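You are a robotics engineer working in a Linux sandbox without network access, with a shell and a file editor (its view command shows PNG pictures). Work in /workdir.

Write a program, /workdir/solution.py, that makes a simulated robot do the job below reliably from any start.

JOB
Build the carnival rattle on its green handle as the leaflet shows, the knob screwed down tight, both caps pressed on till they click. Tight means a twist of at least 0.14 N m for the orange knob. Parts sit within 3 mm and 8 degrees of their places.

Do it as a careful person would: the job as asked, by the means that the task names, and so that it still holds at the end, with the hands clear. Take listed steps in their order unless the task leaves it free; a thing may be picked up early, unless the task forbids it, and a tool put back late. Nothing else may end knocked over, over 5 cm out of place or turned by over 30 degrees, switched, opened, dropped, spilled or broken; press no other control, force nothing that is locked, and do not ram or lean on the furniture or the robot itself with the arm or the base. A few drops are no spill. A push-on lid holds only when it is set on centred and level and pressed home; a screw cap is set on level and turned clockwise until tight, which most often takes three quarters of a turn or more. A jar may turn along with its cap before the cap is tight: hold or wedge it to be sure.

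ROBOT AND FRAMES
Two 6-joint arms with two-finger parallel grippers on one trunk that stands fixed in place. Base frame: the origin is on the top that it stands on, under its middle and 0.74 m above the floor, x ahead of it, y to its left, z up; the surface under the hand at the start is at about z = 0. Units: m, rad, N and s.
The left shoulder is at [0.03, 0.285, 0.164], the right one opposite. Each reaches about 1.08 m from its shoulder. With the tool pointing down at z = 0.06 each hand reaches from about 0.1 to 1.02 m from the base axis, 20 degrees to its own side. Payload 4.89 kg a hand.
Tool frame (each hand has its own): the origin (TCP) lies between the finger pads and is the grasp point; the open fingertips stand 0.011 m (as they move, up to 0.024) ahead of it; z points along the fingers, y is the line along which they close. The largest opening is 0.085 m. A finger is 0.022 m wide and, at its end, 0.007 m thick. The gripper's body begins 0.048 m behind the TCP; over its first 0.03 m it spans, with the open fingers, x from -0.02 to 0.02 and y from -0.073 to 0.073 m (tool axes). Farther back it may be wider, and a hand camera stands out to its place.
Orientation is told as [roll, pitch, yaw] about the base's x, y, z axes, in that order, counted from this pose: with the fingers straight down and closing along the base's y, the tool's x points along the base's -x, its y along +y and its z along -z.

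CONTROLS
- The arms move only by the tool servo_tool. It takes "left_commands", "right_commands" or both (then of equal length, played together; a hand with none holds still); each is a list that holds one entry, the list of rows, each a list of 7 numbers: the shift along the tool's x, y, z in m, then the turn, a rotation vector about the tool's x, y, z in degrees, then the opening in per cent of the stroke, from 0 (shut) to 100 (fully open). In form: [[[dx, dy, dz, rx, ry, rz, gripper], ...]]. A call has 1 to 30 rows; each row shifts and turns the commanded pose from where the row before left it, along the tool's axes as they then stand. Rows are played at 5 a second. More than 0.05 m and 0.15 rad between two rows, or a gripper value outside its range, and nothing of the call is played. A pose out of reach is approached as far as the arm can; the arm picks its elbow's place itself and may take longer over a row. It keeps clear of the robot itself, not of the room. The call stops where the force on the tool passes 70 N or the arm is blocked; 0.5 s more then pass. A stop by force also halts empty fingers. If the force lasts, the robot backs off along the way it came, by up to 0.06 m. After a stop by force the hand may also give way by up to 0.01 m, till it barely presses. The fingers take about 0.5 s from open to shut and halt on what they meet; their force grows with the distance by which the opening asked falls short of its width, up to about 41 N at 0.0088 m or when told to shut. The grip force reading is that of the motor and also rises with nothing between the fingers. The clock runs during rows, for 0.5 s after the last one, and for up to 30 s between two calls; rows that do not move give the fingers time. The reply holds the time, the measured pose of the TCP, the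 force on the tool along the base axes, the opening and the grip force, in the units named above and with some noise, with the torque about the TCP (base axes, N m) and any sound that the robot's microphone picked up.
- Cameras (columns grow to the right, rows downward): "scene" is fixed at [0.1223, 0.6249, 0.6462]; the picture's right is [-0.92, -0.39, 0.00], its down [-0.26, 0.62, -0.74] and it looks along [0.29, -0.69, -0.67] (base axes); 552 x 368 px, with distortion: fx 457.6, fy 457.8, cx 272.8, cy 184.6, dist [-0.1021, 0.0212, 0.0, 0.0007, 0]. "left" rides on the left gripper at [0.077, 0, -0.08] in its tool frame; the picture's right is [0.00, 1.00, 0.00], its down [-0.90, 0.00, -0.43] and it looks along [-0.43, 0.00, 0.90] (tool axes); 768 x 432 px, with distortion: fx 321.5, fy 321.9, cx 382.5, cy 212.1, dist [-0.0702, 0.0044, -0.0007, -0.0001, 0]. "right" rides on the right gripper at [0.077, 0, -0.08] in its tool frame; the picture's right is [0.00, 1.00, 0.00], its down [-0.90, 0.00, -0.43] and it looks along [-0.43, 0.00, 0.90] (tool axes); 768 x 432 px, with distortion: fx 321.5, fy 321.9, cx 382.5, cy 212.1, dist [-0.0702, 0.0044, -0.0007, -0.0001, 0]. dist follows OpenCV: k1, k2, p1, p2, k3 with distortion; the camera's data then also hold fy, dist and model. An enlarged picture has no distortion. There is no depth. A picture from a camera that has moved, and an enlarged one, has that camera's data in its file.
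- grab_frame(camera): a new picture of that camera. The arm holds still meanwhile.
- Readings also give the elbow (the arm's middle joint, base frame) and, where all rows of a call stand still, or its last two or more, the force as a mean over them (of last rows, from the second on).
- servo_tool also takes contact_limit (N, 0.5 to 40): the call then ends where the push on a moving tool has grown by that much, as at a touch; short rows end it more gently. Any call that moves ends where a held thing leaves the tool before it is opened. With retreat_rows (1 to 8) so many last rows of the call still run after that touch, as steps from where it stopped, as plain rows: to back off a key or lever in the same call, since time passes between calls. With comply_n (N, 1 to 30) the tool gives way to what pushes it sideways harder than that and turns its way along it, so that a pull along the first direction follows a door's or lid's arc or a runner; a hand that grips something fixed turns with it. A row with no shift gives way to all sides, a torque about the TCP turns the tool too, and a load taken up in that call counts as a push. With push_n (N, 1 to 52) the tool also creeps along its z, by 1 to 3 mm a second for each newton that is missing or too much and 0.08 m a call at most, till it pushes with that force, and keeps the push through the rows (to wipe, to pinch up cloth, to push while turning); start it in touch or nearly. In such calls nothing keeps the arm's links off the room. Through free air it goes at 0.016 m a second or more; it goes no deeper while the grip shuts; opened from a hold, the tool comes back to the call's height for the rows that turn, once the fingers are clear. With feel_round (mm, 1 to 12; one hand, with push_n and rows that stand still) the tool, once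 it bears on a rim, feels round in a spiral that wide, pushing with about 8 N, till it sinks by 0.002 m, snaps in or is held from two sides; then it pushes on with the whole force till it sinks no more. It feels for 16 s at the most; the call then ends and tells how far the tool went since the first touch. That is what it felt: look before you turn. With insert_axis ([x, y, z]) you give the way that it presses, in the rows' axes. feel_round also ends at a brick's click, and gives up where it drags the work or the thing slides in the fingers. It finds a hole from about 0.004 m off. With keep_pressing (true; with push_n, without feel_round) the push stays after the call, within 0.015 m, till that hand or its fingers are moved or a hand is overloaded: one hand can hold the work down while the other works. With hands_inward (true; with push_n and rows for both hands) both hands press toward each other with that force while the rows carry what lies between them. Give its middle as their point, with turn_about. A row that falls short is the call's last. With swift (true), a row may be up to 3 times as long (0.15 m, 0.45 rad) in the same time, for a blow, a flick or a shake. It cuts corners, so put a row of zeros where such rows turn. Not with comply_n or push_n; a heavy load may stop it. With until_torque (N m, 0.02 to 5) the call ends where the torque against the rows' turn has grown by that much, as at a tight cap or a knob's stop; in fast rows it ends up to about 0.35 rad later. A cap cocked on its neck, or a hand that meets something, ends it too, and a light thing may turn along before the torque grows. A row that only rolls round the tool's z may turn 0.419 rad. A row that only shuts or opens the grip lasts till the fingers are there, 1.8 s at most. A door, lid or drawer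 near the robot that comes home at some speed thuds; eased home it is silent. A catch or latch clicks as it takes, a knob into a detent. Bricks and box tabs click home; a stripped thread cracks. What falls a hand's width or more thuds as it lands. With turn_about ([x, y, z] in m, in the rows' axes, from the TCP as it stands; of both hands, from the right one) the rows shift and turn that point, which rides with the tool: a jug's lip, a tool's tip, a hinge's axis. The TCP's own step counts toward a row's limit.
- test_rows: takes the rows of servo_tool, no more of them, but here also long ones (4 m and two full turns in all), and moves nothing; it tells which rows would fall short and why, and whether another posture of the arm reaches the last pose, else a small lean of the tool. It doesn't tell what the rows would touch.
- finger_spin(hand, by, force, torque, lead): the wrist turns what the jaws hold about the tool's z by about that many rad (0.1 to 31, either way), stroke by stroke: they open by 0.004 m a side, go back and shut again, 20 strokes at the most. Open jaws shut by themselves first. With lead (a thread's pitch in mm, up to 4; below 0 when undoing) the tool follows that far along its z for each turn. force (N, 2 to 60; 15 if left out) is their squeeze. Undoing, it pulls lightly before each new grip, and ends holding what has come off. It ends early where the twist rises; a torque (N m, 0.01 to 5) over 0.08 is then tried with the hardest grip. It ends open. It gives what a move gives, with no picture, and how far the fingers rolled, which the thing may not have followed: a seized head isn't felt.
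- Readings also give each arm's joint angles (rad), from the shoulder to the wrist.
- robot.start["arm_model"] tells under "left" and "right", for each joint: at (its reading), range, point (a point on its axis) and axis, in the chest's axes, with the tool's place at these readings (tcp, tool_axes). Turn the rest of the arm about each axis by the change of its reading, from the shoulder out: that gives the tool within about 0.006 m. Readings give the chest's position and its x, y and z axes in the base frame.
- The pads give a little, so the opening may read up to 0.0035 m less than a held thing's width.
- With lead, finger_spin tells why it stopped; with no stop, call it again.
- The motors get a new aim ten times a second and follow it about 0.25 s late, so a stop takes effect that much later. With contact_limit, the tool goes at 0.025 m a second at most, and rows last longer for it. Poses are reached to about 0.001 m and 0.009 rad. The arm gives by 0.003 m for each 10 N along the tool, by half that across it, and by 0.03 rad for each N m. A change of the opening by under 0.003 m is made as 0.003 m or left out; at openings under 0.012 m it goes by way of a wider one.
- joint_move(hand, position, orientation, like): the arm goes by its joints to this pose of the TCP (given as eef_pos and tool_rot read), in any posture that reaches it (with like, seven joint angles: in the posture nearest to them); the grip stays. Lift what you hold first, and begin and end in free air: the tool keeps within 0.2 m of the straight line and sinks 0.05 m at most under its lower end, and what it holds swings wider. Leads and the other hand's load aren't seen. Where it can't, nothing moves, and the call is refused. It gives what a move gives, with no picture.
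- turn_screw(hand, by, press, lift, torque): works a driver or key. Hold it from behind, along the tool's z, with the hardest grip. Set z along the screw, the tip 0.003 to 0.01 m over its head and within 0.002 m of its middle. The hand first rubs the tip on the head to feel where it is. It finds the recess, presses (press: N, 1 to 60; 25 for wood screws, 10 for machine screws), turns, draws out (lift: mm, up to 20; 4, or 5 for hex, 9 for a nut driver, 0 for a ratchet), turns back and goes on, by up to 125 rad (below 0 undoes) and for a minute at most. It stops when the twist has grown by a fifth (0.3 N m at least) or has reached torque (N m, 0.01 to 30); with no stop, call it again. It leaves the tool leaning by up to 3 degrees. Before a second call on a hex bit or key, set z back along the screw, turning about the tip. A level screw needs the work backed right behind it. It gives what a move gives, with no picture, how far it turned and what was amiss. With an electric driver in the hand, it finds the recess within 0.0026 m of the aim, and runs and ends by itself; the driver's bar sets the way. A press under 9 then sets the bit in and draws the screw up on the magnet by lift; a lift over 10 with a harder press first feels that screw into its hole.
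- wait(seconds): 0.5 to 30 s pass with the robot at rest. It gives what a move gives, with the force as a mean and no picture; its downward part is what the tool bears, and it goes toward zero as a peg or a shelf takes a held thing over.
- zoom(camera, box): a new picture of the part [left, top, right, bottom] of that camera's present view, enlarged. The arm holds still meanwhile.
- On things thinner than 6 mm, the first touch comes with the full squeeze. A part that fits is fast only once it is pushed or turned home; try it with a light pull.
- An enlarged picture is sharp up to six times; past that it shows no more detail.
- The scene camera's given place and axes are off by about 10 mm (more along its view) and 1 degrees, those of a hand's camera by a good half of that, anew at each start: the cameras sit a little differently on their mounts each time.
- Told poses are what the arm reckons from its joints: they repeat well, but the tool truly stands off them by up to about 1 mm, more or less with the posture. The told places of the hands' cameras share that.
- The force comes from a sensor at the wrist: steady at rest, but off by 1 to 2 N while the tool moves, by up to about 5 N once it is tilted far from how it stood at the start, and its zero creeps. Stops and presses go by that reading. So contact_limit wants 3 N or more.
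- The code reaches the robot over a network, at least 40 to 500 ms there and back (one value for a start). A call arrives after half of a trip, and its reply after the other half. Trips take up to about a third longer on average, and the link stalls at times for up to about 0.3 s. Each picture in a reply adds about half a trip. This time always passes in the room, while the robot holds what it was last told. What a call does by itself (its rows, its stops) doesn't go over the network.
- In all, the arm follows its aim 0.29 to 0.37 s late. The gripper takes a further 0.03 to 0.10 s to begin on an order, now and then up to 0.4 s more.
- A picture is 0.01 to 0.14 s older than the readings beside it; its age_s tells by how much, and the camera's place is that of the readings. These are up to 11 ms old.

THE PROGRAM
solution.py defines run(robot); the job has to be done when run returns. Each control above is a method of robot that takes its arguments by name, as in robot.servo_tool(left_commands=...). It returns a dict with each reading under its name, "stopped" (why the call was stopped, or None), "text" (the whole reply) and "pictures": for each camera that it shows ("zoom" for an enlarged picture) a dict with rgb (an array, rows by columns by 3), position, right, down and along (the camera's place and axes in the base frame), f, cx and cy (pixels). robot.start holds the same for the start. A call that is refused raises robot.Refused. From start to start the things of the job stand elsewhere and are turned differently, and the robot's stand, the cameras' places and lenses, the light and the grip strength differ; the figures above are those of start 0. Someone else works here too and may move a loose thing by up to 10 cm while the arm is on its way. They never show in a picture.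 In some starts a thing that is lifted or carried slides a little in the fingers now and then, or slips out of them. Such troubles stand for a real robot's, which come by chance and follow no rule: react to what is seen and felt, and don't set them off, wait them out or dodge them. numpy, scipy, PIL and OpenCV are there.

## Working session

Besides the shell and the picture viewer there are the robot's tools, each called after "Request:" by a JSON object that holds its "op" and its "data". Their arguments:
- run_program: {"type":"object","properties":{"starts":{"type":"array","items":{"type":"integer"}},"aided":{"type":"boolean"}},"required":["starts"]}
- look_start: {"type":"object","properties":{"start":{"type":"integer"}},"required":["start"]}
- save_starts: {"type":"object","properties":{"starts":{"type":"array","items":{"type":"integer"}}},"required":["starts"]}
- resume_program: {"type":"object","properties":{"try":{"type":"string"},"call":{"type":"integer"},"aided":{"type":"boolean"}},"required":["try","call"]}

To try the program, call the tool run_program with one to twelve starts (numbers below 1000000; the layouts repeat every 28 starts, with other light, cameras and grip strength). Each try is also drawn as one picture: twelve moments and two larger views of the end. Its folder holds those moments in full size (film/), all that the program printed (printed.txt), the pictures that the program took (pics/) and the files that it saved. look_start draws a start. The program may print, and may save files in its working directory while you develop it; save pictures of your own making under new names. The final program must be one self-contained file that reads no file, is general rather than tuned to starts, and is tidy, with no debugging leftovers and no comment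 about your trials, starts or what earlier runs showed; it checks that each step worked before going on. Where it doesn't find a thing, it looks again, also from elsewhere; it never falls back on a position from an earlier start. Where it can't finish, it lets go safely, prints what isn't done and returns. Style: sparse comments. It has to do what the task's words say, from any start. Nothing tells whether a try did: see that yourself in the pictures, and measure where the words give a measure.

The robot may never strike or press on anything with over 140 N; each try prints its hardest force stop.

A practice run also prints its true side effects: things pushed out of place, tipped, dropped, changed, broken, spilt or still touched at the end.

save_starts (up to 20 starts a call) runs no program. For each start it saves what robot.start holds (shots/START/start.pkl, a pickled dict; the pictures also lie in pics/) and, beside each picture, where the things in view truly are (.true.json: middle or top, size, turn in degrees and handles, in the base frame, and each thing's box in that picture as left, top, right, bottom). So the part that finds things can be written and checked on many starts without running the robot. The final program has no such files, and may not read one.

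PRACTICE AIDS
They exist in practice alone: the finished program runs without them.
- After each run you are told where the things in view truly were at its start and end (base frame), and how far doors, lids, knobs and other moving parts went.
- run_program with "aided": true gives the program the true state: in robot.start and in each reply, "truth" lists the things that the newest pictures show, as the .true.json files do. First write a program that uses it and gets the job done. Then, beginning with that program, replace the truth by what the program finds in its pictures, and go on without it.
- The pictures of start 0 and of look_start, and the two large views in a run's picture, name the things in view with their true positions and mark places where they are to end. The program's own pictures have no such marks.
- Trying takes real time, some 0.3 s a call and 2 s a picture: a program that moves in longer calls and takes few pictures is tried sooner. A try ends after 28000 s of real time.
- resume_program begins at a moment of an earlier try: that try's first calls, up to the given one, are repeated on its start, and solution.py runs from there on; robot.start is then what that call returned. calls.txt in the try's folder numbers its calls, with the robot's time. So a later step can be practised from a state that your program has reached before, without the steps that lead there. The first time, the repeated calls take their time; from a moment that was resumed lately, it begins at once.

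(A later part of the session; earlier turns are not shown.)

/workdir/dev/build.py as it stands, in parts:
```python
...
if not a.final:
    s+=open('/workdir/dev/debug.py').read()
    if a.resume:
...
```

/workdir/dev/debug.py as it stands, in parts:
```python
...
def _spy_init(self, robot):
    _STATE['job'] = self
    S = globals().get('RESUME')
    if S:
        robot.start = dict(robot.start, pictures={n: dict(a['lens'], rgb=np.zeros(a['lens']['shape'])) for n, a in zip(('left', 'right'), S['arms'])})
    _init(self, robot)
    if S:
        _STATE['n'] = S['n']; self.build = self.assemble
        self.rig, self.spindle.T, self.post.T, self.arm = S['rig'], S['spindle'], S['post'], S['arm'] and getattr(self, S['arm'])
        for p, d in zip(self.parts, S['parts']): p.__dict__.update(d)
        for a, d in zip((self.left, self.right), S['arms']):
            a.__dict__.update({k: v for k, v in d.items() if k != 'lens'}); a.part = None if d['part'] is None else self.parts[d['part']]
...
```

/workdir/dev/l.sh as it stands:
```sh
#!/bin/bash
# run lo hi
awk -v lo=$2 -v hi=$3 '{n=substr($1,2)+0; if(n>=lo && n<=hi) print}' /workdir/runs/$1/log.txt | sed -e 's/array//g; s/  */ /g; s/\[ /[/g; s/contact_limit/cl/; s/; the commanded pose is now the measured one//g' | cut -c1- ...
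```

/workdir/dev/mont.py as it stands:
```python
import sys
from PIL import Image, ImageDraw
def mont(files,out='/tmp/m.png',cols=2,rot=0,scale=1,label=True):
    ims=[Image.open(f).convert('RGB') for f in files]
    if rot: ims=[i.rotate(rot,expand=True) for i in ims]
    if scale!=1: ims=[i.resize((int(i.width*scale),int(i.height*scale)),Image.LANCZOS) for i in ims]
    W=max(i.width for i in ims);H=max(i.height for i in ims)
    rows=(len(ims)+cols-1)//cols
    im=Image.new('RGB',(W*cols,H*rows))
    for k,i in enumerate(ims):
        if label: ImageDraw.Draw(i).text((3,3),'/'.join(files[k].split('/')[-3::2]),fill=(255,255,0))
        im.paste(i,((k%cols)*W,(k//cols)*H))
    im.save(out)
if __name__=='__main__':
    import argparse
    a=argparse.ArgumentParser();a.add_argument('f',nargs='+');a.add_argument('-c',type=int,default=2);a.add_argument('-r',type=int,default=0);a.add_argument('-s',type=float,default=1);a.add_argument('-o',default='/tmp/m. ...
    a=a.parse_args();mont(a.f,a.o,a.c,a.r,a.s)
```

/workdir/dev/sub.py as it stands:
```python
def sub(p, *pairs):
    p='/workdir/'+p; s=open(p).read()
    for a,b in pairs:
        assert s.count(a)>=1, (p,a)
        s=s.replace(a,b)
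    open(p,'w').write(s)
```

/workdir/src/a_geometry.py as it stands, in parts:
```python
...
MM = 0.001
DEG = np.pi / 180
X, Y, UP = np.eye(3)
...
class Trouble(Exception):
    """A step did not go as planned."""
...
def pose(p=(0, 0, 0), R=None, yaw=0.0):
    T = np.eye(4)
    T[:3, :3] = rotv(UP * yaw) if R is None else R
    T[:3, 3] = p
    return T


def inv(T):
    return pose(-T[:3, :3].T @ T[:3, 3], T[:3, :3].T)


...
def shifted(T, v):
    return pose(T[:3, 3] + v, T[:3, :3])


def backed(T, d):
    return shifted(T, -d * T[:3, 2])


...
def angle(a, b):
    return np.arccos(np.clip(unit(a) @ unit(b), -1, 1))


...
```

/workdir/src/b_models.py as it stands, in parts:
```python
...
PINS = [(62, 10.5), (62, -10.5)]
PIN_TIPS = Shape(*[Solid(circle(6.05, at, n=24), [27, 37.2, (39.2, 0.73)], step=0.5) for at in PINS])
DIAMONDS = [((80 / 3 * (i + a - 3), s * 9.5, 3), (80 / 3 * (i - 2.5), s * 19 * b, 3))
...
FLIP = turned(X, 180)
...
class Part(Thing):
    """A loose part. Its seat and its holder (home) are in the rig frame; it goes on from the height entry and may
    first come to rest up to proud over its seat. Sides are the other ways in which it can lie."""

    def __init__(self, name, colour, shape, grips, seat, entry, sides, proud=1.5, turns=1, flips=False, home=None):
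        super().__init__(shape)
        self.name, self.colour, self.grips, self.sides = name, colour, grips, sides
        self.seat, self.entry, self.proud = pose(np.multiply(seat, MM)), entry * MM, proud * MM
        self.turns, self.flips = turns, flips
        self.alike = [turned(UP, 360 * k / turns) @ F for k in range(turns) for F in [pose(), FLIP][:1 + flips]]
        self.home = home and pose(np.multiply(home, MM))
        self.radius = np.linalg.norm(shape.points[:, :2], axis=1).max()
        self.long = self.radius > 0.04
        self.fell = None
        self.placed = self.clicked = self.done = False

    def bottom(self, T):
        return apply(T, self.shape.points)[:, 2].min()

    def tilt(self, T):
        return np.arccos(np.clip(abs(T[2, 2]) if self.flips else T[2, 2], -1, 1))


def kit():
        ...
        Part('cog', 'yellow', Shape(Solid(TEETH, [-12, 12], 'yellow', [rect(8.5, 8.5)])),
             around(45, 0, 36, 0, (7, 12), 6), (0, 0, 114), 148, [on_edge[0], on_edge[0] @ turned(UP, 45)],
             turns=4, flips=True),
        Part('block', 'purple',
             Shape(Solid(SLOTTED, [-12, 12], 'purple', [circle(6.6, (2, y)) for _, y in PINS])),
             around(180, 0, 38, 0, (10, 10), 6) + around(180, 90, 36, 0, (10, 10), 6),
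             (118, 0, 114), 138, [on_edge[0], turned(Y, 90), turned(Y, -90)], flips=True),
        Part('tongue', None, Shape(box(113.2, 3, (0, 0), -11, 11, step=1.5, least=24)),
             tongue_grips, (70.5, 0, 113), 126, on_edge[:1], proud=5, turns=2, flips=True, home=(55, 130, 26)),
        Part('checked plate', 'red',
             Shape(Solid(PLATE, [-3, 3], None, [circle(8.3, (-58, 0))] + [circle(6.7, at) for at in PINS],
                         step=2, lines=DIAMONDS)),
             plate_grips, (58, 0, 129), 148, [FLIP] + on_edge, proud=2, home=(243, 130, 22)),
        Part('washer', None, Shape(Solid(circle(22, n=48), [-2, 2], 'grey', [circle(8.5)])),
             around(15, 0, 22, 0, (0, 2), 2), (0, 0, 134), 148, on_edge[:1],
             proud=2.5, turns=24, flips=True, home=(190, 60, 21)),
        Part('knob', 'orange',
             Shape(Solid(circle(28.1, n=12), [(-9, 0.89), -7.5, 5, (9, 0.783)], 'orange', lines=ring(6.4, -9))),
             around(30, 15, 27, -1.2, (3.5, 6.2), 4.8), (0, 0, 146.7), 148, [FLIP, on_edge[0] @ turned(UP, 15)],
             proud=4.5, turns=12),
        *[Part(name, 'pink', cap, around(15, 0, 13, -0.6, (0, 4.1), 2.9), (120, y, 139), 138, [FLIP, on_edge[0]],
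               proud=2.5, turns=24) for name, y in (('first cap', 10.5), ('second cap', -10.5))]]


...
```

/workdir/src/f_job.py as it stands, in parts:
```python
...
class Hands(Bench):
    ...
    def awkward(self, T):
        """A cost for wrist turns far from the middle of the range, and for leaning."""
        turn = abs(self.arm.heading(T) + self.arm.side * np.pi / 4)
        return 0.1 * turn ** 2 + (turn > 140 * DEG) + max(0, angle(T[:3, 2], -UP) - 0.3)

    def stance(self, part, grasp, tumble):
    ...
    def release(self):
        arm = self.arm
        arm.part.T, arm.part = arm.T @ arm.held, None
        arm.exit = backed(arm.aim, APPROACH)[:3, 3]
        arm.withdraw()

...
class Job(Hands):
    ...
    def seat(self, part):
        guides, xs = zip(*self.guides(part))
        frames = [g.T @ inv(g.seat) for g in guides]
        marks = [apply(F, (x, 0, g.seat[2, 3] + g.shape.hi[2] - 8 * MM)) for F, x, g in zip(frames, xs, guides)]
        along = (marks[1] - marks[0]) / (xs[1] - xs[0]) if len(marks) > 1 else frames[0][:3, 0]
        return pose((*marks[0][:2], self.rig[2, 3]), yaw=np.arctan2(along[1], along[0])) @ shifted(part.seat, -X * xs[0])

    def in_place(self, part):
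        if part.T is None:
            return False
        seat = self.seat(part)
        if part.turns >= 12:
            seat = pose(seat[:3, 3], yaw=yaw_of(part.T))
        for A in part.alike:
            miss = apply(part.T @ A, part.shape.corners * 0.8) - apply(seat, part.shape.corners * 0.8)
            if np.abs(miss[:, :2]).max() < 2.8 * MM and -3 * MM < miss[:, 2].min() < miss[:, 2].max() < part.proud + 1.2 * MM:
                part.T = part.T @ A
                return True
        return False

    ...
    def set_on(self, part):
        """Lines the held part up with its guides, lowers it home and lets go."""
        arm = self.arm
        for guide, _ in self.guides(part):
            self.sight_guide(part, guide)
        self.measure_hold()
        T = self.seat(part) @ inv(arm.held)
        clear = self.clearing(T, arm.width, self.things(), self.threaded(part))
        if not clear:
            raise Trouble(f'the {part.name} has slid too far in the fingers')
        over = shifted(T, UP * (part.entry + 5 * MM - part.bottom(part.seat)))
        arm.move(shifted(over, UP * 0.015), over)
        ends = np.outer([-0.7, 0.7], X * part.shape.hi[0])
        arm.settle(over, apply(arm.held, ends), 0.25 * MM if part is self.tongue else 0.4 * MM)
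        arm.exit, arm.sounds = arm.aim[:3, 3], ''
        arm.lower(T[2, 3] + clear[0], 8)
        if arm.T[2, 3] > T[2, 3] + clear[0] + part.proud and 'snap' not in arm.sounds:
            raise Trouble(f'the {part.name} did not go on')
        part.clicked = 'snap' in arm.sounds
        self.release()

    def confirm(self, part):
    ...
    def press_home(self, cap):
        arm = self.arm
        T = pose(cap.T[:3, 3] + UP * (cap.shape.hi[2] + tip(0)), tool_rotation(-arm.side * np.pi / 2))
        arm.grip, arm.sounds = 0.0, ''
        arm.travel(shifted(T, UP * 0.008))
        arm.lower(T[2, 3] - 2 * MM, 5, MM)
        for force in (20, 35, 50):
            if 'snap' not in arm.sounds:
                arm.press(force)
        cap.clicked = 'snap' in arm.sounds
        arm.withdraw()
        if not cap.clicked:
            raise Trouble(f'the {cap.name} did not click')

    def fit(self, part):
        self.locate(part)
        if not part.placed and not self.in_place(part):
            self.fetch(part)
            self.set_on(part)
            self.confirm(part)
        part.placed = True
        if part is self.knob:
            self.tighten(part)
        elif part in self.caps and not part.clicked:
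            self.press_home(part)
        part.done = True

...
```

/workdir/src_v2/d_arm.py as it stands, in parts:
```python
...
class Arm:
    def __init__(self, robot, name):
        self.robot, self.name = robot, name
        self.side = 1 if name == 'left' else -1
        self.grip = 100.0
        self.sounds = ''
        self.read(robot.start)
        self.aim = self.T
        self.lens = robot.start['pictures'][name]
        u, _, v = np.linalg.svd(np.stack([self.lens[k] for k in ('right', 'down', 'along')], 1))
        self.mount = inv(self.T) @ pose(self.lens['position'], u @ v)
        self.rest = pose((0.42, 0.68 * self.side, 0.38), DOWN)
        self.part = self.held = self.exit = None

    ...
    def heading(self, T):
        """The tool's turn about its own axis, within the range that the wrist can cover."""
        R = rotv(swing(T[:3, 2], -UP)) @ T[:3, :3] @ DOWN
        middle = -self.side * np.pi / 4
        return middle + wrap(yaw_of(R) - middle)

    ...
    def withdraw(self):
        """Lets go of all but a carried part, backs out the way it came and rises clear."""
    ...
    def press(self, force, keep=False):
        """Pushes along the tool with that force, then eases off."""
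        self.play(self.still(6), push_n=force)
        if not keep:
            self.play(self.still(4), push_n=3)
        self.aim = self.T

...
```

```bash
cd /workdir; dev/l.sh 020_start5 306 330 175; dev/l.sh 020_start10 62 92 175; dev/l.sh 020_start14 205 226 175
```

```text
[306 667s] servo r 4 p [247.3 -244.9 106.9] r [0.1 0. 44.4] F [-0.9 -0.3 -0.3] M [0.05 -0.11 -0.02] w 0.0131 
[307 668s] servo r 4 p [246.4 -244.2 212. ] r [0.1 0. 44.4] F [-0.7 -0.6 0.4] M [0.09 -0.1 -0.02] w 0.0131 
[307 668s] >> set_on:second cap
[307 668s] >>> sight_guide:second cap:blue plate
[308 670s] servo r 5 p [228.3 -134.4 211.2] r [0.2 0. 14.7] F [-0.1 -1.1 0.1] M [0.16 -0.02 0. ] w 0.0131 
[309 670s] fit 309 set_on:second cap/sight_guide:second cap:blue plate 0.52 65 (([57.43, 1.59, 98.99]), ([0.02, -0.29, 0.11]))
[309 670s] >>> measure_hold
[310 670s] fit 310 set_on:second cap/measure_hold 0.91 127 (([119.75, -9.6 , 190.15]), ([0.28, -0.05, 0.36]))
[310 670s] held [-0.28 -0.01 21.14] axis [0.26 0.29]
[311 672s] servo r 3 p [228.5 -134.5 170.5] r [0.1 0. 14.7] F [-0.4 -0.7 -0.3] M [0.12 -0.03 0.01] w 0.0131 
[312 674s] servo r 4 p [229.4 -134.5 170. ] r [0.4 0.3 14.3] F [-0.3 -0.3 0.4] M [0.06 -0.03 0.01] w 0.0131 
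[313 676s] servo r 4 p [228.7 -133.9 169.9] r [0.4 0.2 14.7] F [-0.4 -0.6 0.4] M [0.08 -0.05 0.02] w 0.0131 
[314 677s] servo r 4 p [229.7 -134. 169.9] r [0.4 0.2 14.4] F [-0.6 -0.2 0.1] M [0.04 -0.07 0.01] w 0.0131 
[315 679s] servo r 4 p [228.7 -133.4 170.2] r [0.2 0.4 14.4] F [-0.4 -0.7 0.2] M [0.1 -0.05 0.02] w 0.0131 
[316 680s] servo r 4 p [229.8 -133.9 170.2] r [0.2 0.4 14.3] F [-0.4 -0.6 -0.2] M [0.09 -0.03 0.02] w 0.0131 
[317 682s] servo r 6 {'cl': 8} p [229.3 -133.9 163.8] r [0.2 0.4 14.3] F [-0.8 -0.5 -0.5] M [0.04 -0.06 0.02] w 0.0131 stopped in row 6 (right hand): the force on the tool cha
[317 682s] TROUBLE the second cap did not go on
[317 682s] PRINT Trying again: the second cap did not go on
[318 684s] servo r 3 p [229.2 -134.1 170.4] r [0.2 0.4 14.3] F [-0.7 -0.7 -0.2] M [0.1 -0.09 0. ] w 0.0131 
[319 685s] servo r 2 p [229.2 -134.1 170.3] r [0.2 0.4 14.3] F [-0.8 -1. 0.3] M [0.16 -0.1 0. ] w 0.0131 
[320 686s] servo r 3 p [229.6 -134.3 212.7] r [0.2 0.4 14.3] F [-0.5 0.1 -0.2] M [-0.01 -0.05 -0.01] w 0.0131 
[320 686s] > fit:second cap
[320 686s] >> plan:second cap
[321 686s] plan right cost 0.65 heading/lean [(14, 0)] tilt 0 bite 1000.0 open -13
[321 686s] >> set_on:second cap
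[321 686s] >>> sight_guide:second cap:blue plate
[322 688s] servo r 2 p [230. -133.2 212.8] r [0.2 0.4 14.3] F [-0.6 -0.1 -0.1] M [0.01 -0.06 0. ] w 0.0131 
[323 688s] fit 323 set_on:second cap/sight_guide:second cap:blue plate 0.56 65 (([57.23, 1.62, 98.99]), ([0.02, -0.29, 0.1 ]))
[323 688s] >>> measure_hold
[324 688s] fit 324 set_on:second cap/measure_hold 0.9 126 (([118.56, -8.01, 191.71]), ([-0.07, -0.31, -0.04]))
[324 688s] held [-0.33 -0.02 21.18] axis [0.26 0.51]
[325 690s] servo r 3 p [229.2 -133.7 170. ] r [0.5 0.2 14.3] F [-0.6 -0.8 -0.1] M [0.11 -0.08 0.02] w 0.0131 
[326 692s] servo r 6 {'cl': 8} p [228.8 -134. 161.6] r [0.5 0.3 14.3] F [-2. -1.7 4.2] M [0.07 0.03 0.03] w 0.0131 
[327 693s] servo r 2 {'cl': 8} p [228.8 -133.9 161.5] r [0.5 0.3 14.3] F [-1.7 -1.6 6. ] M [0.06 0.05 0.03] w 0.0131 
[327 693s] >>> release
[328 695s] servo r 2 p [228.7 -134. 161.6] r [0.5 0.3 14.3] F [-0.4 -0.6 0.1] M [0.09 -0.02 0.03] w 0.0212 
[329 697s] servo r 6 p [228.8 -134. 178.5] r [0.5 0.3 14.3] F [-0.5 -0.6 -0.9] M [0.09 -0.05 -0.01] w 0.0212 
[330 699s] servo r 4 p [229.8 -134.3 230.4] r [0.5 0.3 14.3] F [-1. -0.2 -0.6] M [0.03 -0.14 -0.01] w 0.0212 
[330 699s] >> confirm:second cap
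[330 699s] >>> study:second cap
[62 114s] servo l 16 p [418.6 170.3 195. ] r [0.1 -0.1 -90.4] F [-0.1 0.3 0. ] M [-0.05 -0.03 -0.01] w 0.0485 
[63 118s] servo l 19 {'cl': 8} p [419.1 170. 109.1] r [0.1 -0.1 -89.8] F [0. -0.1 0.3] M [-0.01 -0.03 0.01] w 0.0485 
[64 121s] servo l 10 {'cl': 6} p [418.9 169.9 64.9] r [0.1 -0.1 -89.8] F [0. 0.1 0.4] M [-0.04 -0.02 0.01] w 0.0485 
[64 121s] >>> glance:blue plate
[65 121s] fit 65 grasp:blue plate/glance:blue plate 0.97 373 (([-137.42, 129.8 , 22.31]), ([0.01, -0.07, -0.04]))
[65 121s] glance blue plate (([-137.42, 129.8 , 22.31]), ([0. , -0.1, -0. ]), 0)
[66 123s] servo l 4 p [419.4 171.1 64.8] r [0. -0.1 -90.4] F [0. 0.2 0.5] M [-0.04 -0.02 0.01] w 0.0485 
[67 125s] servo l 4 p [418.1 171.4 63.7] r [0.1 -0.1 -90.3] F [-0.2 -0.2 0.1] M [0.01 -0.05 0. ] w 0.0485 
[68 127s] servo l 10 {'cl': 6} p [418.1 171.4 39.2] r [0.1 -0.1 -90.3] F [-0.2 0.3 0.6] M [-0.05 -0.05 0.01] w 0.0485 
[69 129s] servo l 2 p [418.1 171.3 39.4] r [0.1 -0.1 -90.3] F [0. 0.2 0.6] M [0.01 0. 0.02] w 0.0376 
[70 131s] servo l 5 p [418. 171.2 59.2] r [-0.3 -0.1 -90.3] F [-0.3 -0.1 -0.7] M [0. -0.08 0. ] w 0.0376 
[71 132s] servo l 4 p [419.2 170. 109.3] r [-0.3 -0.1 -90.3] F [0. 0. -0.3] M [0. -0.02 0. ] w 0.0376 
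[72 134s] servo l 4 p [418.5 170.1 207. ] r [-0.4 -0.1 -90.3] F [-0.1 -0.1 -0.4] M [0.01 -0.04 0. ] w 0.0376 
[72 134s] >> set_on:blue plate
[72 134s] >>> sight_guide:blue plate
[73 136s] servo l 8 p [323.6 -25.3 207.7] r [0.2 -0.3 -90.3] F [0. 0.3 -0.2] M [-0.05 -0.02 -0.01] w 0.0376 
[74 136s] fit 74 set_on:blue plate/sight_guide:blue plate 0.89 169 (([0.21, -0.28, 0.1 ]), ([0.06, -0.01, 0.01]))
[74 136s] >>> sight_guide:blue plate
[75 138s] servo l 2 p [323.8 -54.2 207.3] r [0.3 0.3 -89.8] F [-0.1 0.1 -0.4] M [0. -0.03 0.01] w 0.0376 
[76 138s] fit 76 set_on:blue plate/sight_guide:blue plate 0.94 116 (([0.16, 0.32, 0.02]), ([0.06, -0.06, -0.04]))
[76 138s] >>> measure_hold
[77 138s] fit 77 set_on:blue plate/measure_hold 0.88 202 (([87.86, 35.11, 190.15]), ([0.16, 0.32, 0.4 ]))
[77 138s] held [0.09 -0.26 17.19] axis [-0.04 0.12]
[78 140s] servo l 4 p [288.6 -24.7 173. ] r [0.1 -0.2 -89.8] F [-0.2 0.1 0.1] M [-0.01 -0.05 0.01] w 0.0376 
[79 147s] servo l 30 {'cl': 8} p [289.6 -25.2 119.9] r [0.3 -0.5 -89.8] F [-1.4 1.8 4.6] M [-0.18 -0.11 -0.01] w 0.0376 
[80 148s] servo l 3 {'cl': 8} p [289.6 -25.1 118.6] r [0.4 -0.8 -89.9] F [-2.7 0.4 8.7] M [-0.24 -0.13 -0.04] w 0.0376 
[80 148s] TROUBLE the blue plate did not go on
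[80 148s] PRINT Trying again: the blue plate did not go on
[81 150s] servo l 6 p [288.7 -24.9 134.7] r [0.1 -0.2 -89.8] F [-0.4 0. -0.6] M [0. -0.08 0. ] w 0.0376 
[82 151s] servo l 3 p [288.4 -24.8 172. ] r [0.1 -0.2 -89.8] F [-0.3 0. -0.7] M [-0.02 -0.07 0. ] w 0.0376 
[83 152s] servo l 2 p [288.3 -24.7 207.1] r [0.1 -0.2 -89.8] F [-0.5 0. -0.3] M [0. -0.09 0.01] w 0.0376 
[83 152s] > fit:blue plate
[83 152s] >> plan:blue plate
[84 152s] plan left cost 0.11 heading/lean [(-90, 0)] tilt 0 bite 1000.0 open -38
[84 152s] >> set_on:blue plate
[84 152s] >>> sight_guide:blue plate
[85 154s] servo l 3 p [324.4 -24.4 207.2] r [0.2 0.4 -89.8] F [-0.4 0.4 -0.2] M [-0.07 -0.09 0.01] w 0.0376 
[86 154s] fit 86 set_on:blue plate/sight_guide:blue plate 0.95 165 (([-0.37, 0.12, 0.21]), ([0.14, 0.02, 0.03]))
[86 154s] >>> sight_guide:blue plate
[87 155s] servo l 3 p [323.2 -54.2 206.9] r [0.1 -0.2 -90.3] F [-0.3 0.1 -0.3] M [-0.01 -0.05 0.01] w 0.0376 
[88 155s] fit 88 set_on:blue plate/sight_guide:blue plate 0.95 115 (([0.3 , 0.17, 0.01]), ([0.1 , -0.1 , -0.03]))
[88 155s] >>> measure_hold
[89 155s] fit 89 set_on:blue plate/measure_hold 0.87 199 (([88.02, 34.45, 189.94]), ([0.03, -1.41, -0.18]))
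[89 155s] held [0.08 -0.27 17. ] axis [1.18 0.08]
[90 158s] servo l 4 p [288.6 -23.8 173.5] r [0. 1.3 -90.1] F [-0.3 0. 0. ] M [0. -0.08 0. ] w 0.0376 
[91 159s] servo l 4 p [289.3 -24.2 173.3] r [0. 1.3 -89.7] F [-0.4 -0.2 -0.2] M [0.02 -0.06 -0.01] w 0.0376 
[92 161s] servo l 4 p [288.6 -25. 172.7] r [0. 1.3 -90.2] F [-0.2 -0.2 -0.4] M [0.04 -0.03 0.03] w 0.0376 
[205 393s] servo r 4 p [418.5 -207.3 109. ] r [-0.1 0. 90. ] F [-0.1 -0.4 -1.3] M [0.04 -0.01 -0.03] w 0.0377 
[206 395s] servo r 4 p [418.6 -207.5 207.9] r [-0.1 0. 90. ] F [0. -0.4 -0.7] M [0.04 0. -0.02] w 0.0377 
[206 395s] >> set_on:checked plate
[206 395s] >>> sight_guide:checked plate
[207 397s] servo r 9 p [253.9 38.1 207.4] r [0.1 -0.3 89.4] F [-0.4 -1.9 0.1] M [0.25 -0.05 0. ] w 0.0377 
[208 397s] fit 208 set_on:checked plate/sight_guide:checked plate 0.92 190 (([0.13, -0.04, 0.38]), ([0.06, 0.1 , -0.07]))
[208 397s] >>> sight_guide:checked plate:blue plate
[209 399s] servo r 4 p [253.5 -23.4 207.6] r [0.1 -0.3 89.9] F [-0.2 0.6 -0.2] M [-0.11 0. 0. ] w 0.0377 
[210 399s] TROUBLE the place for the checked plate is not seen as it should be
[210 399s] PRINT Trying again: the place for the checked plate is not seen as it should be
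[210 399s] fit 210 set_on:checked plate/sight_guide:checked plate:blue plate 0.25 38 (([59.11, -0.55, 99.68]), ([0.06, -0.2 , -0.26]))
[210 399s] > fit:checked plate
[210 399s] >> plan:checked plate
[211 399s] plan right cost 0.11 heading/lean [(90, 0)] tilt 0 bite 1000.0 open -38
[211 399s] >> set_on:checked plate
[211 399s] >>> sight_guide:checked plate
[212 401s] servo r 3 p [253.2 37.5 207.8] r [0.1 -0.2 89.9] F [0.4 0.4 0.3] M [-0.08 0.05 0. ] w 0.0377 
[213 401s] fit 213 set_on:checked plate/sight_guide:checked plate 0.91 191 (([0.11, -0.22, 0.47]), ([0.04, 0.09, -0.13]))
[213 401s] >>> sight_guide:checked plate:blue plate
[214 403s] servo r 3 p [253.5 -22.8 207.8] r [-0.3 0.1 89.9] F [0. 0. 0.5] M [-0.01 0.03 -0.01] w 0.0377 
[215 403s] TROUBLE the place for the checked plate is not seen as it should be
[215 403s] PRINT Trying again: the place for the checked plate is not seen as it should be
[215 403s] fit 215 set_on:checked plate/sight_guide:checked plate:blue plate 0.25 38 (([58.96, -0.45, 99.68]), ([0.06, -0.2 , -0.26]))
[215 403s] > fit:checked plate
[215 403s] >> plan:checked plate
[216 403s] plan right cost 0.11 heading/lean [(90, 0)] tilt 0 bite 1000.0 open -38
[216 403s] >> set_on:checked plate
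[216 403s] >>> sight_guide:checked plate
[217 404s] servo r 3 p [252.3 37.2 207.7] r [0. -0.2 89.9] F [0.1 -0.7 0.7] M [0.08 0.01 -0.01] w 0.0377 
[218 404s] fit 218 set_on:checked plate/sight_guide:checked plate 0.94 190 (([0.46, -0.3 , 0.55]), ([0.03, 0.09, -0.2 ]))
[218 404s] >>> sight_guide:checked plate:blue plate
[219 406s] servo r 4 p [322.6 -23.6 208.4] r [0. -0.1 89.9] F [0.3 0.2 -1. ] M [-0.05 0.06 0. ] w 0.0377 
[220 406s] fit 220 set_on:checked plate/sight_guide:checked plate:blue plate 0.72 87 (([58.91, -1.04, 99.74]), ([0.08, -0.18, -0.29]))
[220 406s] >>> measure_hold
[221 406s] fit 221 set_on:checked plate/measure_hold 0.9 575 (([59.13, 34.46, 191.81]), ([0.23, 0.16, -0.2 ]))
[221 406s] held [0.09 -0.17 16.49] axis [0.04 0.23]
[222 408s] servo r 4 p [287.2 -23.2 173.1] r [0. -0.2 89.9] F [0.6 -0.6 0.9] M [0.07 0.09 0.01] w 0.0377 
[223 412s] servo r 15 {'cl': 8} p [287.6 -23.3 146.5] r [0. -0.1 89.9] F [0.7 -0.1 0.3] M [0.01 0.08 0. ] w 0.0377 
[224 414s] servo r 2 {'cl': 8} p [287.6 -23.3 146.1] r [0. 0.1 89.9] F [0.3 0. 2.4] M [-0.13 0. 0. ] w 0.0377 
[224 414s] >>> release
[225 415s] servo r 2 p [287.3 -23. 145.2] r [0. 0.1 89.9] F [-0.1 0.2 1.1] M [-0.04 -0.01 0. ] w 0.0462 
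[226 417s] servo r 6 p [287.4 -23.2 165.5] r [0. 0.1 89.9] F [0.2 -0.4 -0.5] M [0.05 0.02 -0.03] w 0.0462 
```

```bash
cd /workdir; python3 dev/mont.py runs/020_start14/v0210.jpg runs/020_start14/v0220.jpg runs/020_start5/v0309.jpg runs/020_start10/v0076.jpg -c 2 -s 0.85; dev/l.sh 020_start10 92 104 175; grep -h "sight_guide" runs/020_start*/log.txt | grep " fit" | awk '{print $5, $6, $7, $8, $9,$10}' | sed -e 's/(.*//' | awk '{s=$(NF-1); n=$NF; $NF="";$(NF-1)=""; a[$0]=a[$0]" "s"/"n} END{for(k in a) print k, a[k]}'
```

```text
[92 161s] servo l 4 p [288.6 -25. 172.7] r [0. 1.3 -90.2] F [-0.2 -0.2 -0.4] M [0.04 -0.03 0.03] w 0.0376 
[93 162s] servo l 4 p [288.7 -24.1 172.5] r [0. 1.3 -89.7] F [-0.3 0.1 0.1] M [-0.02 -0.07 0. ] w 0.0376 
[94 169s] servo l 30 {'cl': 8} p [288.2 -23.1 118. ] r [0.1 1.1 -90.3] F [-0.5 -1.7 0.7] M [0. -0.08 0.02] w 0.0376 
[95 170s] servo l 2 {'cl': 8} p [288.5 -23.2 116.2] r [0.2 1.1 -90.3] F [-0.2 -0.8 1.2] M [-0.02 -0.08 -0.01] w 0.0376 
[95 170s] >>> release
[96 171s] servo l 2 p [288.5 -23.2 116.1] r [0.2 1.1 -90.3] F [-0.4 0.1 0.3] M [-0.01 -0.07 -0.01] w 0.0452 
[97 173s] servo l 6 p [288.7 -23.5 135.9] r [0.1 1.1 -90.3] F [-0.1 0.1 -0.1] M [-0.03 -0.03 0. ] w 0.0452 
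[98 175s] servo l 4 p [288.5 -24.7 186.2] r [0.2 1.1 -90.3] F [-0.3 -0.2 -0.2] M [0.02 -0.05 0. ] w 0.0452 
[99 176s] servo l 2 p [288.4 -24.6 207.7] r [0.2 1.1 -90.3] F [-0.2 -0.3 0. ] M [0.04 -0.06 -0.02] w 0.0452 
[99 176s] >> confirm:blue plate
[99 176s] >>> study:blue plate
[100 179s] servo l 13 p [327.1 54.7 226.4] r [-0.2 22. 0.2] F [0.5 0.1 0.7] M [-0.02 0.03 -0.01] w 0.0851 
[102 181s] servo l 6 p [411.9 -100.2 226.6] r [0. 22. 0.1] F [0.5 0.6 0.7] M [-0.08 0.03 0.03] w 0.0851 
[103 181s] fit 101 confirm:blue plate/study:blue plate 0.96 435 (([57.87, 0.22, 99.27]), ([0.33, -0.37, 0.09]))
[103 181s] fit 103 confirm:blue plate/study:blue plate 0.96 517 (([57.87, 0.22, 99.27]), ([0.33, -0.37, 0.09]))
[103 181s] study blue plate (([57.88, 0.19, 99.27]), ([0.3, -0.4, 0.1]), 0)
[103 181s] > fit:cog
[103 181s] >> plan:cog
[104 181s] plan left cost 0.14 heading/lean [(-22, 0), (-45, 0)] tilt 0 bite 18.0 open 10
[104 181s] >> grasp:cog
set_on:checked plate/sight_guide:checked plate    0.93/164 0.95/192 0.9/162 0.95/147 0.92/187 0.92/190 0.91/191 0.94/190 0.92/181 0.94/191 0.92/186 0.94/194 0.88/190 0.88/188
set_on:first cap/sight_guide:first cap:blue plate    0.8/110 0.94/132 0.9/131 0.91/131 0.87/142 0.92/140 0.88/136 0.89/120 0.93/121 0.9/122 0.92/140
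set_on:knob/sight_guide:knob    0.91/116 0.85/124 0.91/134 0.97/119 0.84/122 0.82/132 0.96/127 0.93/125 0.87/132 0.8/118 0.69/84
set_on:tongue/sight_guide:tongue    0.87/132 0.97/115 0.91/132 0.93/121 0.84/128 0.9/129 0.93/187 0.92/193 0.91/177 0.92/183 0.93/122 0.91/129 0.9/131
set_on:blue plate/sight_guide:blue plate    0.81/203 0.97/115 0.89/169 0.94/116 0.95/165 0.95/115 0.95/112 0.91/95 0.79/93 0.95/97 0.88/196 0.94/112 0.92/143 0.94/121 0.94/176 0.92/118 0.85/189 0.88/120 0.85/136 0.92/103 0.88/132 0.93/114 0.9/169 0.92/119 0.86/141 0.93/116
set_on:cog/sight_guide:cog    0.86/301 0.89/301 0.87/285 0.89/304 0.86/302 0.88/299 0.9/302 0.9/287 0.85/300 0.92/302 0.88/284 0.87/300
set_on:second cap/sight_guide:second cap:blue plate    0.5/62 0.54/63 0.51/68 0.5/59 0.53/65 0.48/63 0.52/68 0.52/65 0.56/65 0.56/69 0.59/71 0.59/77
set_on:checked plate/sight_guide:checked plate:blue plate    0.66/81 0.53/69 0.67/96 0.69/85 0.68/96 0.25/38 0.25/38 0.72/87 0.69/83 0.54/95 0.65/96 0.65/96 0.7/90 0.74/121
set_on:tongue/sight_guide:tongue:block    0.91/422 0.97/435 0.91/358 0.97/440 0.98/379 0.94/456 0.99/282 0.97/310 0.98/286 0.99/278 0.99/340 0.94/469 0.91/411
set_on:block/sight_guide:block:blue plate    0.93/320 0.87/282 0.98/305 0.92/311 0.93/310 0.88/280 0.89/312 0.93/283 0.93/283 0.98/282 0.9/285 0.85/310
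set_on:washer/sight_guide:washer    0.93/146 0.95/141 0.93/144 0.87/153 0.9/136 0.87/147 0.95/141 0.93/141 0.87/140 0.93/138 0.93/136 0.87/143
```

View /tmp/m.png

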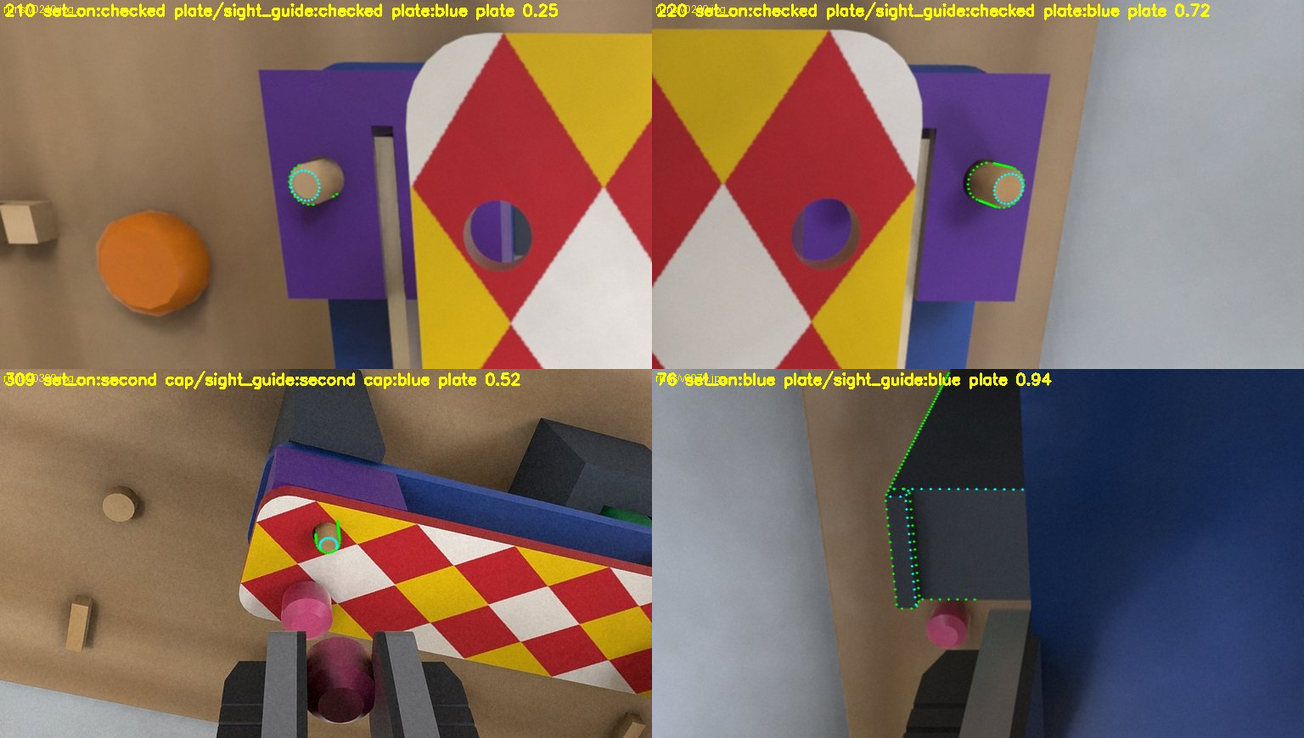

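```bash
cd /workdir; python3 - <<'E'
import sys; sys.path.insert(0,'dev')
from sub import sub
sub('src/b_models.py',
("[27, 37.2, (39.2, 0.73)], step=0.5) for at in PINS])","[27, 37.2, (39.2, 0.73)]) for at in PINS])"),
("""    first come to rest up to proud over its seat. Sides""","""    be let go up to proud over its seat. Sides"""),
("        self.fell = None\n        self.placed = self.clicked = self.done = False","        self.fell, self.misses = None, 0\n        self.placed = self.clicked = self.done = False"),
("proud=5, turns=2","proud=9, turns=2"),
("(120, y, 139), 138, [FLIP, on_edge[0]],\n               proud=2.5, turns=24)","(120, y, 140.2), 138, [FLIP, on_edge[0]],\n               turns=24)"))
sub('src/d_arm.py',
("        self.rest = pose(","        self.base = np.array(robot.start['arm_model'][name]['point'][0])\n        self.rest = pose("))
sub('src/f_job.py',
('''        """A cost for wrist turns far from the middle of the range, and for leaning."""
        turn = abs(self.arm.heading(T) + self.arm.side * np.pi / 4)
        return 0.1 * turn ** 2 + (turn > 140 * DEG) + max(0, angle(T[:3, 2], -UP) - 0.3)
''','''        """A cost for wrist turns far from the middle of the range, for leaning, and for a wrist near the arm's base."""
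        turn = abs(self.arm.heading(T) + self.arm.side * np.pi / 4)
        cramped = max(0, 0.242 - np.linalg.norm(backed(T, 0.195)[:2, 3] - self.arm.base[:2]))
        return 0.1 * turn ** 2 + (turn > 140 * DEG) + max(0, angle(T[:3, 2], -UP) - 0.3) + 200 * cramped
'''),
("        for A in part.alike:\n            miss","        high = 6 * MM if part is self.knob else 3.2 * MM\n        for A in part.alike:\n            miss"),
("-3 * MM < miss[:, 2].min() < miss[:, 2].max() < part.proud + 1.2 * MM:","-3 * MM < miss[:, 2].min() and miss[:, 2].max() < high:"),
("        T = self.seat(part) @ inv(arm.held)\n        clear =","        feeling = self.chance.normal(0, 0.25 * MM * min(part.misses, 4), 3) * [1, 1, 0]\n        T = shifted(self.seat(part), feeling) @ inv(arm.held)\n        clear ="),
("            raise Trouble(f'the {part.name} did not go on')\n        part.clicked = 'snap' in arm.sounds\n        self.release()\n","            part.misses += 1\n            raise Trouble(f'the {part.name} did not go on')\n        self.release()\n        part.clicked = 'snap' in arm.sounds\n"),
("""        for force in (20, 35, 50):
            if 'snap' not in arm.sounds:
                arm.press(force)
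        cap.clicked = 'snap' in arm.sounds
        arm.withdraw()
""","""        for force in (20, 35, 50):
            arm.press(force)
            cap.clicked |= 'snap' in arm.sounds
            if cap.clicked:
                break
        arm.withdraw()
"""),
("elif part in self.caps and not part.clicked:","elif part in self.caps:"))
sub('dev/debug.py',("for n, a in zip(('left', 'right'), S['arms'])})","for n, a in zip(('left', 'right'), S['arms'])}, arm_model={n: dict(point=[[0.06, y, 0]]) for n, y in (('left', 0.42), ('right', -0.42))})"))
E
python3 dev/build.py; cat dev/plan1.py | head -40
```

```text
1614 lines
exec(open('/workdir/dev/lib.py').read())
sys.path.insert(0,'/workdir');from show_truth import load
NAMES=dict(zip(['blue side plate','yellow cog','purple slotted block','thin wooden tongue','red checked side plate','white washer','orange knob'],range(7)))
def world(n):
    J=Job(FakeRobot(n));T=load(n);ref=[t for t in T if t['name']=='thin wooden tongue']
    H=np.array(ref[0]['centre'][:2])+[-0.13,0.055] if ref else np.array([t for t in T if t['name']=='red checked side plate'][0]['centre'][:2])+[-0.13,0.243]
    J.rig=J.spindle.T=J.post.T=pose([*H,0],yaw=-np.pi/2);k=7
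    for t in T:
        if t['name']=='pink cap': p=J.parts[k];k+=1
        elif t['name'] in NAMES: p=J.parts[NAMES[t['name']]]
        else: continue
        ax=Y if abs(t['centre'][0]-H[0]-.19)<.01 else -X
        p.T=pose(t['centre'],rotv(ax*t['tilt']*DEG)@rotv(UP*t['yaw']*DEG))
    for p in J.parts:
        if p.home is not None: p.T=J.rig@p.home
    J.use=lambda a:setattr(J,'arm',a);J.arm=J.left;J.locate=lambda p:None
    for a in(J.left,J.right): a.reaches=lambda w:True
    return J
def desc(J,p,plan):
    if not plan: return 'NONE'
    return f'{J.arm.name[0]}'+'>'.join(f'{J.arm.heading(T@plan.grasp)/DEG:.0f}/{angle((T@plan.grasp)[:3,2],-UP)/DEG:.0f}' for T in (p.T,plan.goal))+f' c{plan.cost:.1f} b{plan.bite*1e3:.1f}'
if __name__=='__main__':
  for n in map(int,sys.argv[1:]):
    J=world(n);out=[];t=time.time()
    def aside(p):
        plan=J.plan(p,J.free_places(p),tumble=True)
        out.append(f'ASIDE {p.name} {desc(J,p,plan)}'+(f' to {apply(inv(J.rig),plan.goal[:3,3])[:2]*1e3}' if plan else ''))
        if plan: p.T=plan.goal
        return bool(plan)
    J.set_aside=aside
    for p in J.parts:
        if not p.long and p.T is not None: J.clear_site(p)
    for p in J.parts:
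        seat=J.seat(p)
        if p.T is not None:
            plan=J.plan(p,[seat@turned(UP,360*k/p.turns) for k in range(p.turns)],drop=J.threaded(p))
            if plan is None or plan.cost>1.3 or len(sys.argv)<4: out.append(f'{p.name} {desc(J,p,plan)}')
        p.T=seat
    print(n,f'{time.time()-t:.0f}s',' | '.join(out),flush=True)
```

```bash
cd /workdir && ls && wc -l src/*.py solution.py && ls runs | tail -5 && ls dev
```

```text
dev
pics
runs
shots
show_truth.py
solution.py
src
src_v1
src_v2
start0
   226 src/a_geometry.py
   150 src/b_models.py
   188 src/c_vision.py
   182 src/d_arm.py
   302 src/e_bench.py
   450 src/f_job.py
  1613 solution.py
  3111 total
020_start6
020_start7
020_start8
020_start9
021_start6
an1.py
an2.py
an3.py
base0.py
build.py
cal1.py
cal2.py
cal3.py
cal4.py
cal5.py
cal6.py
cal7.py
col1.py
debug.py
e_reach.py
exp1.py
fit2.py
fitdim.py
l.sh
lib.py
models_fit.py
mont.py
motion0.py
mounts.pkl
plan1.py
sub.py
t1.py
v.py
```

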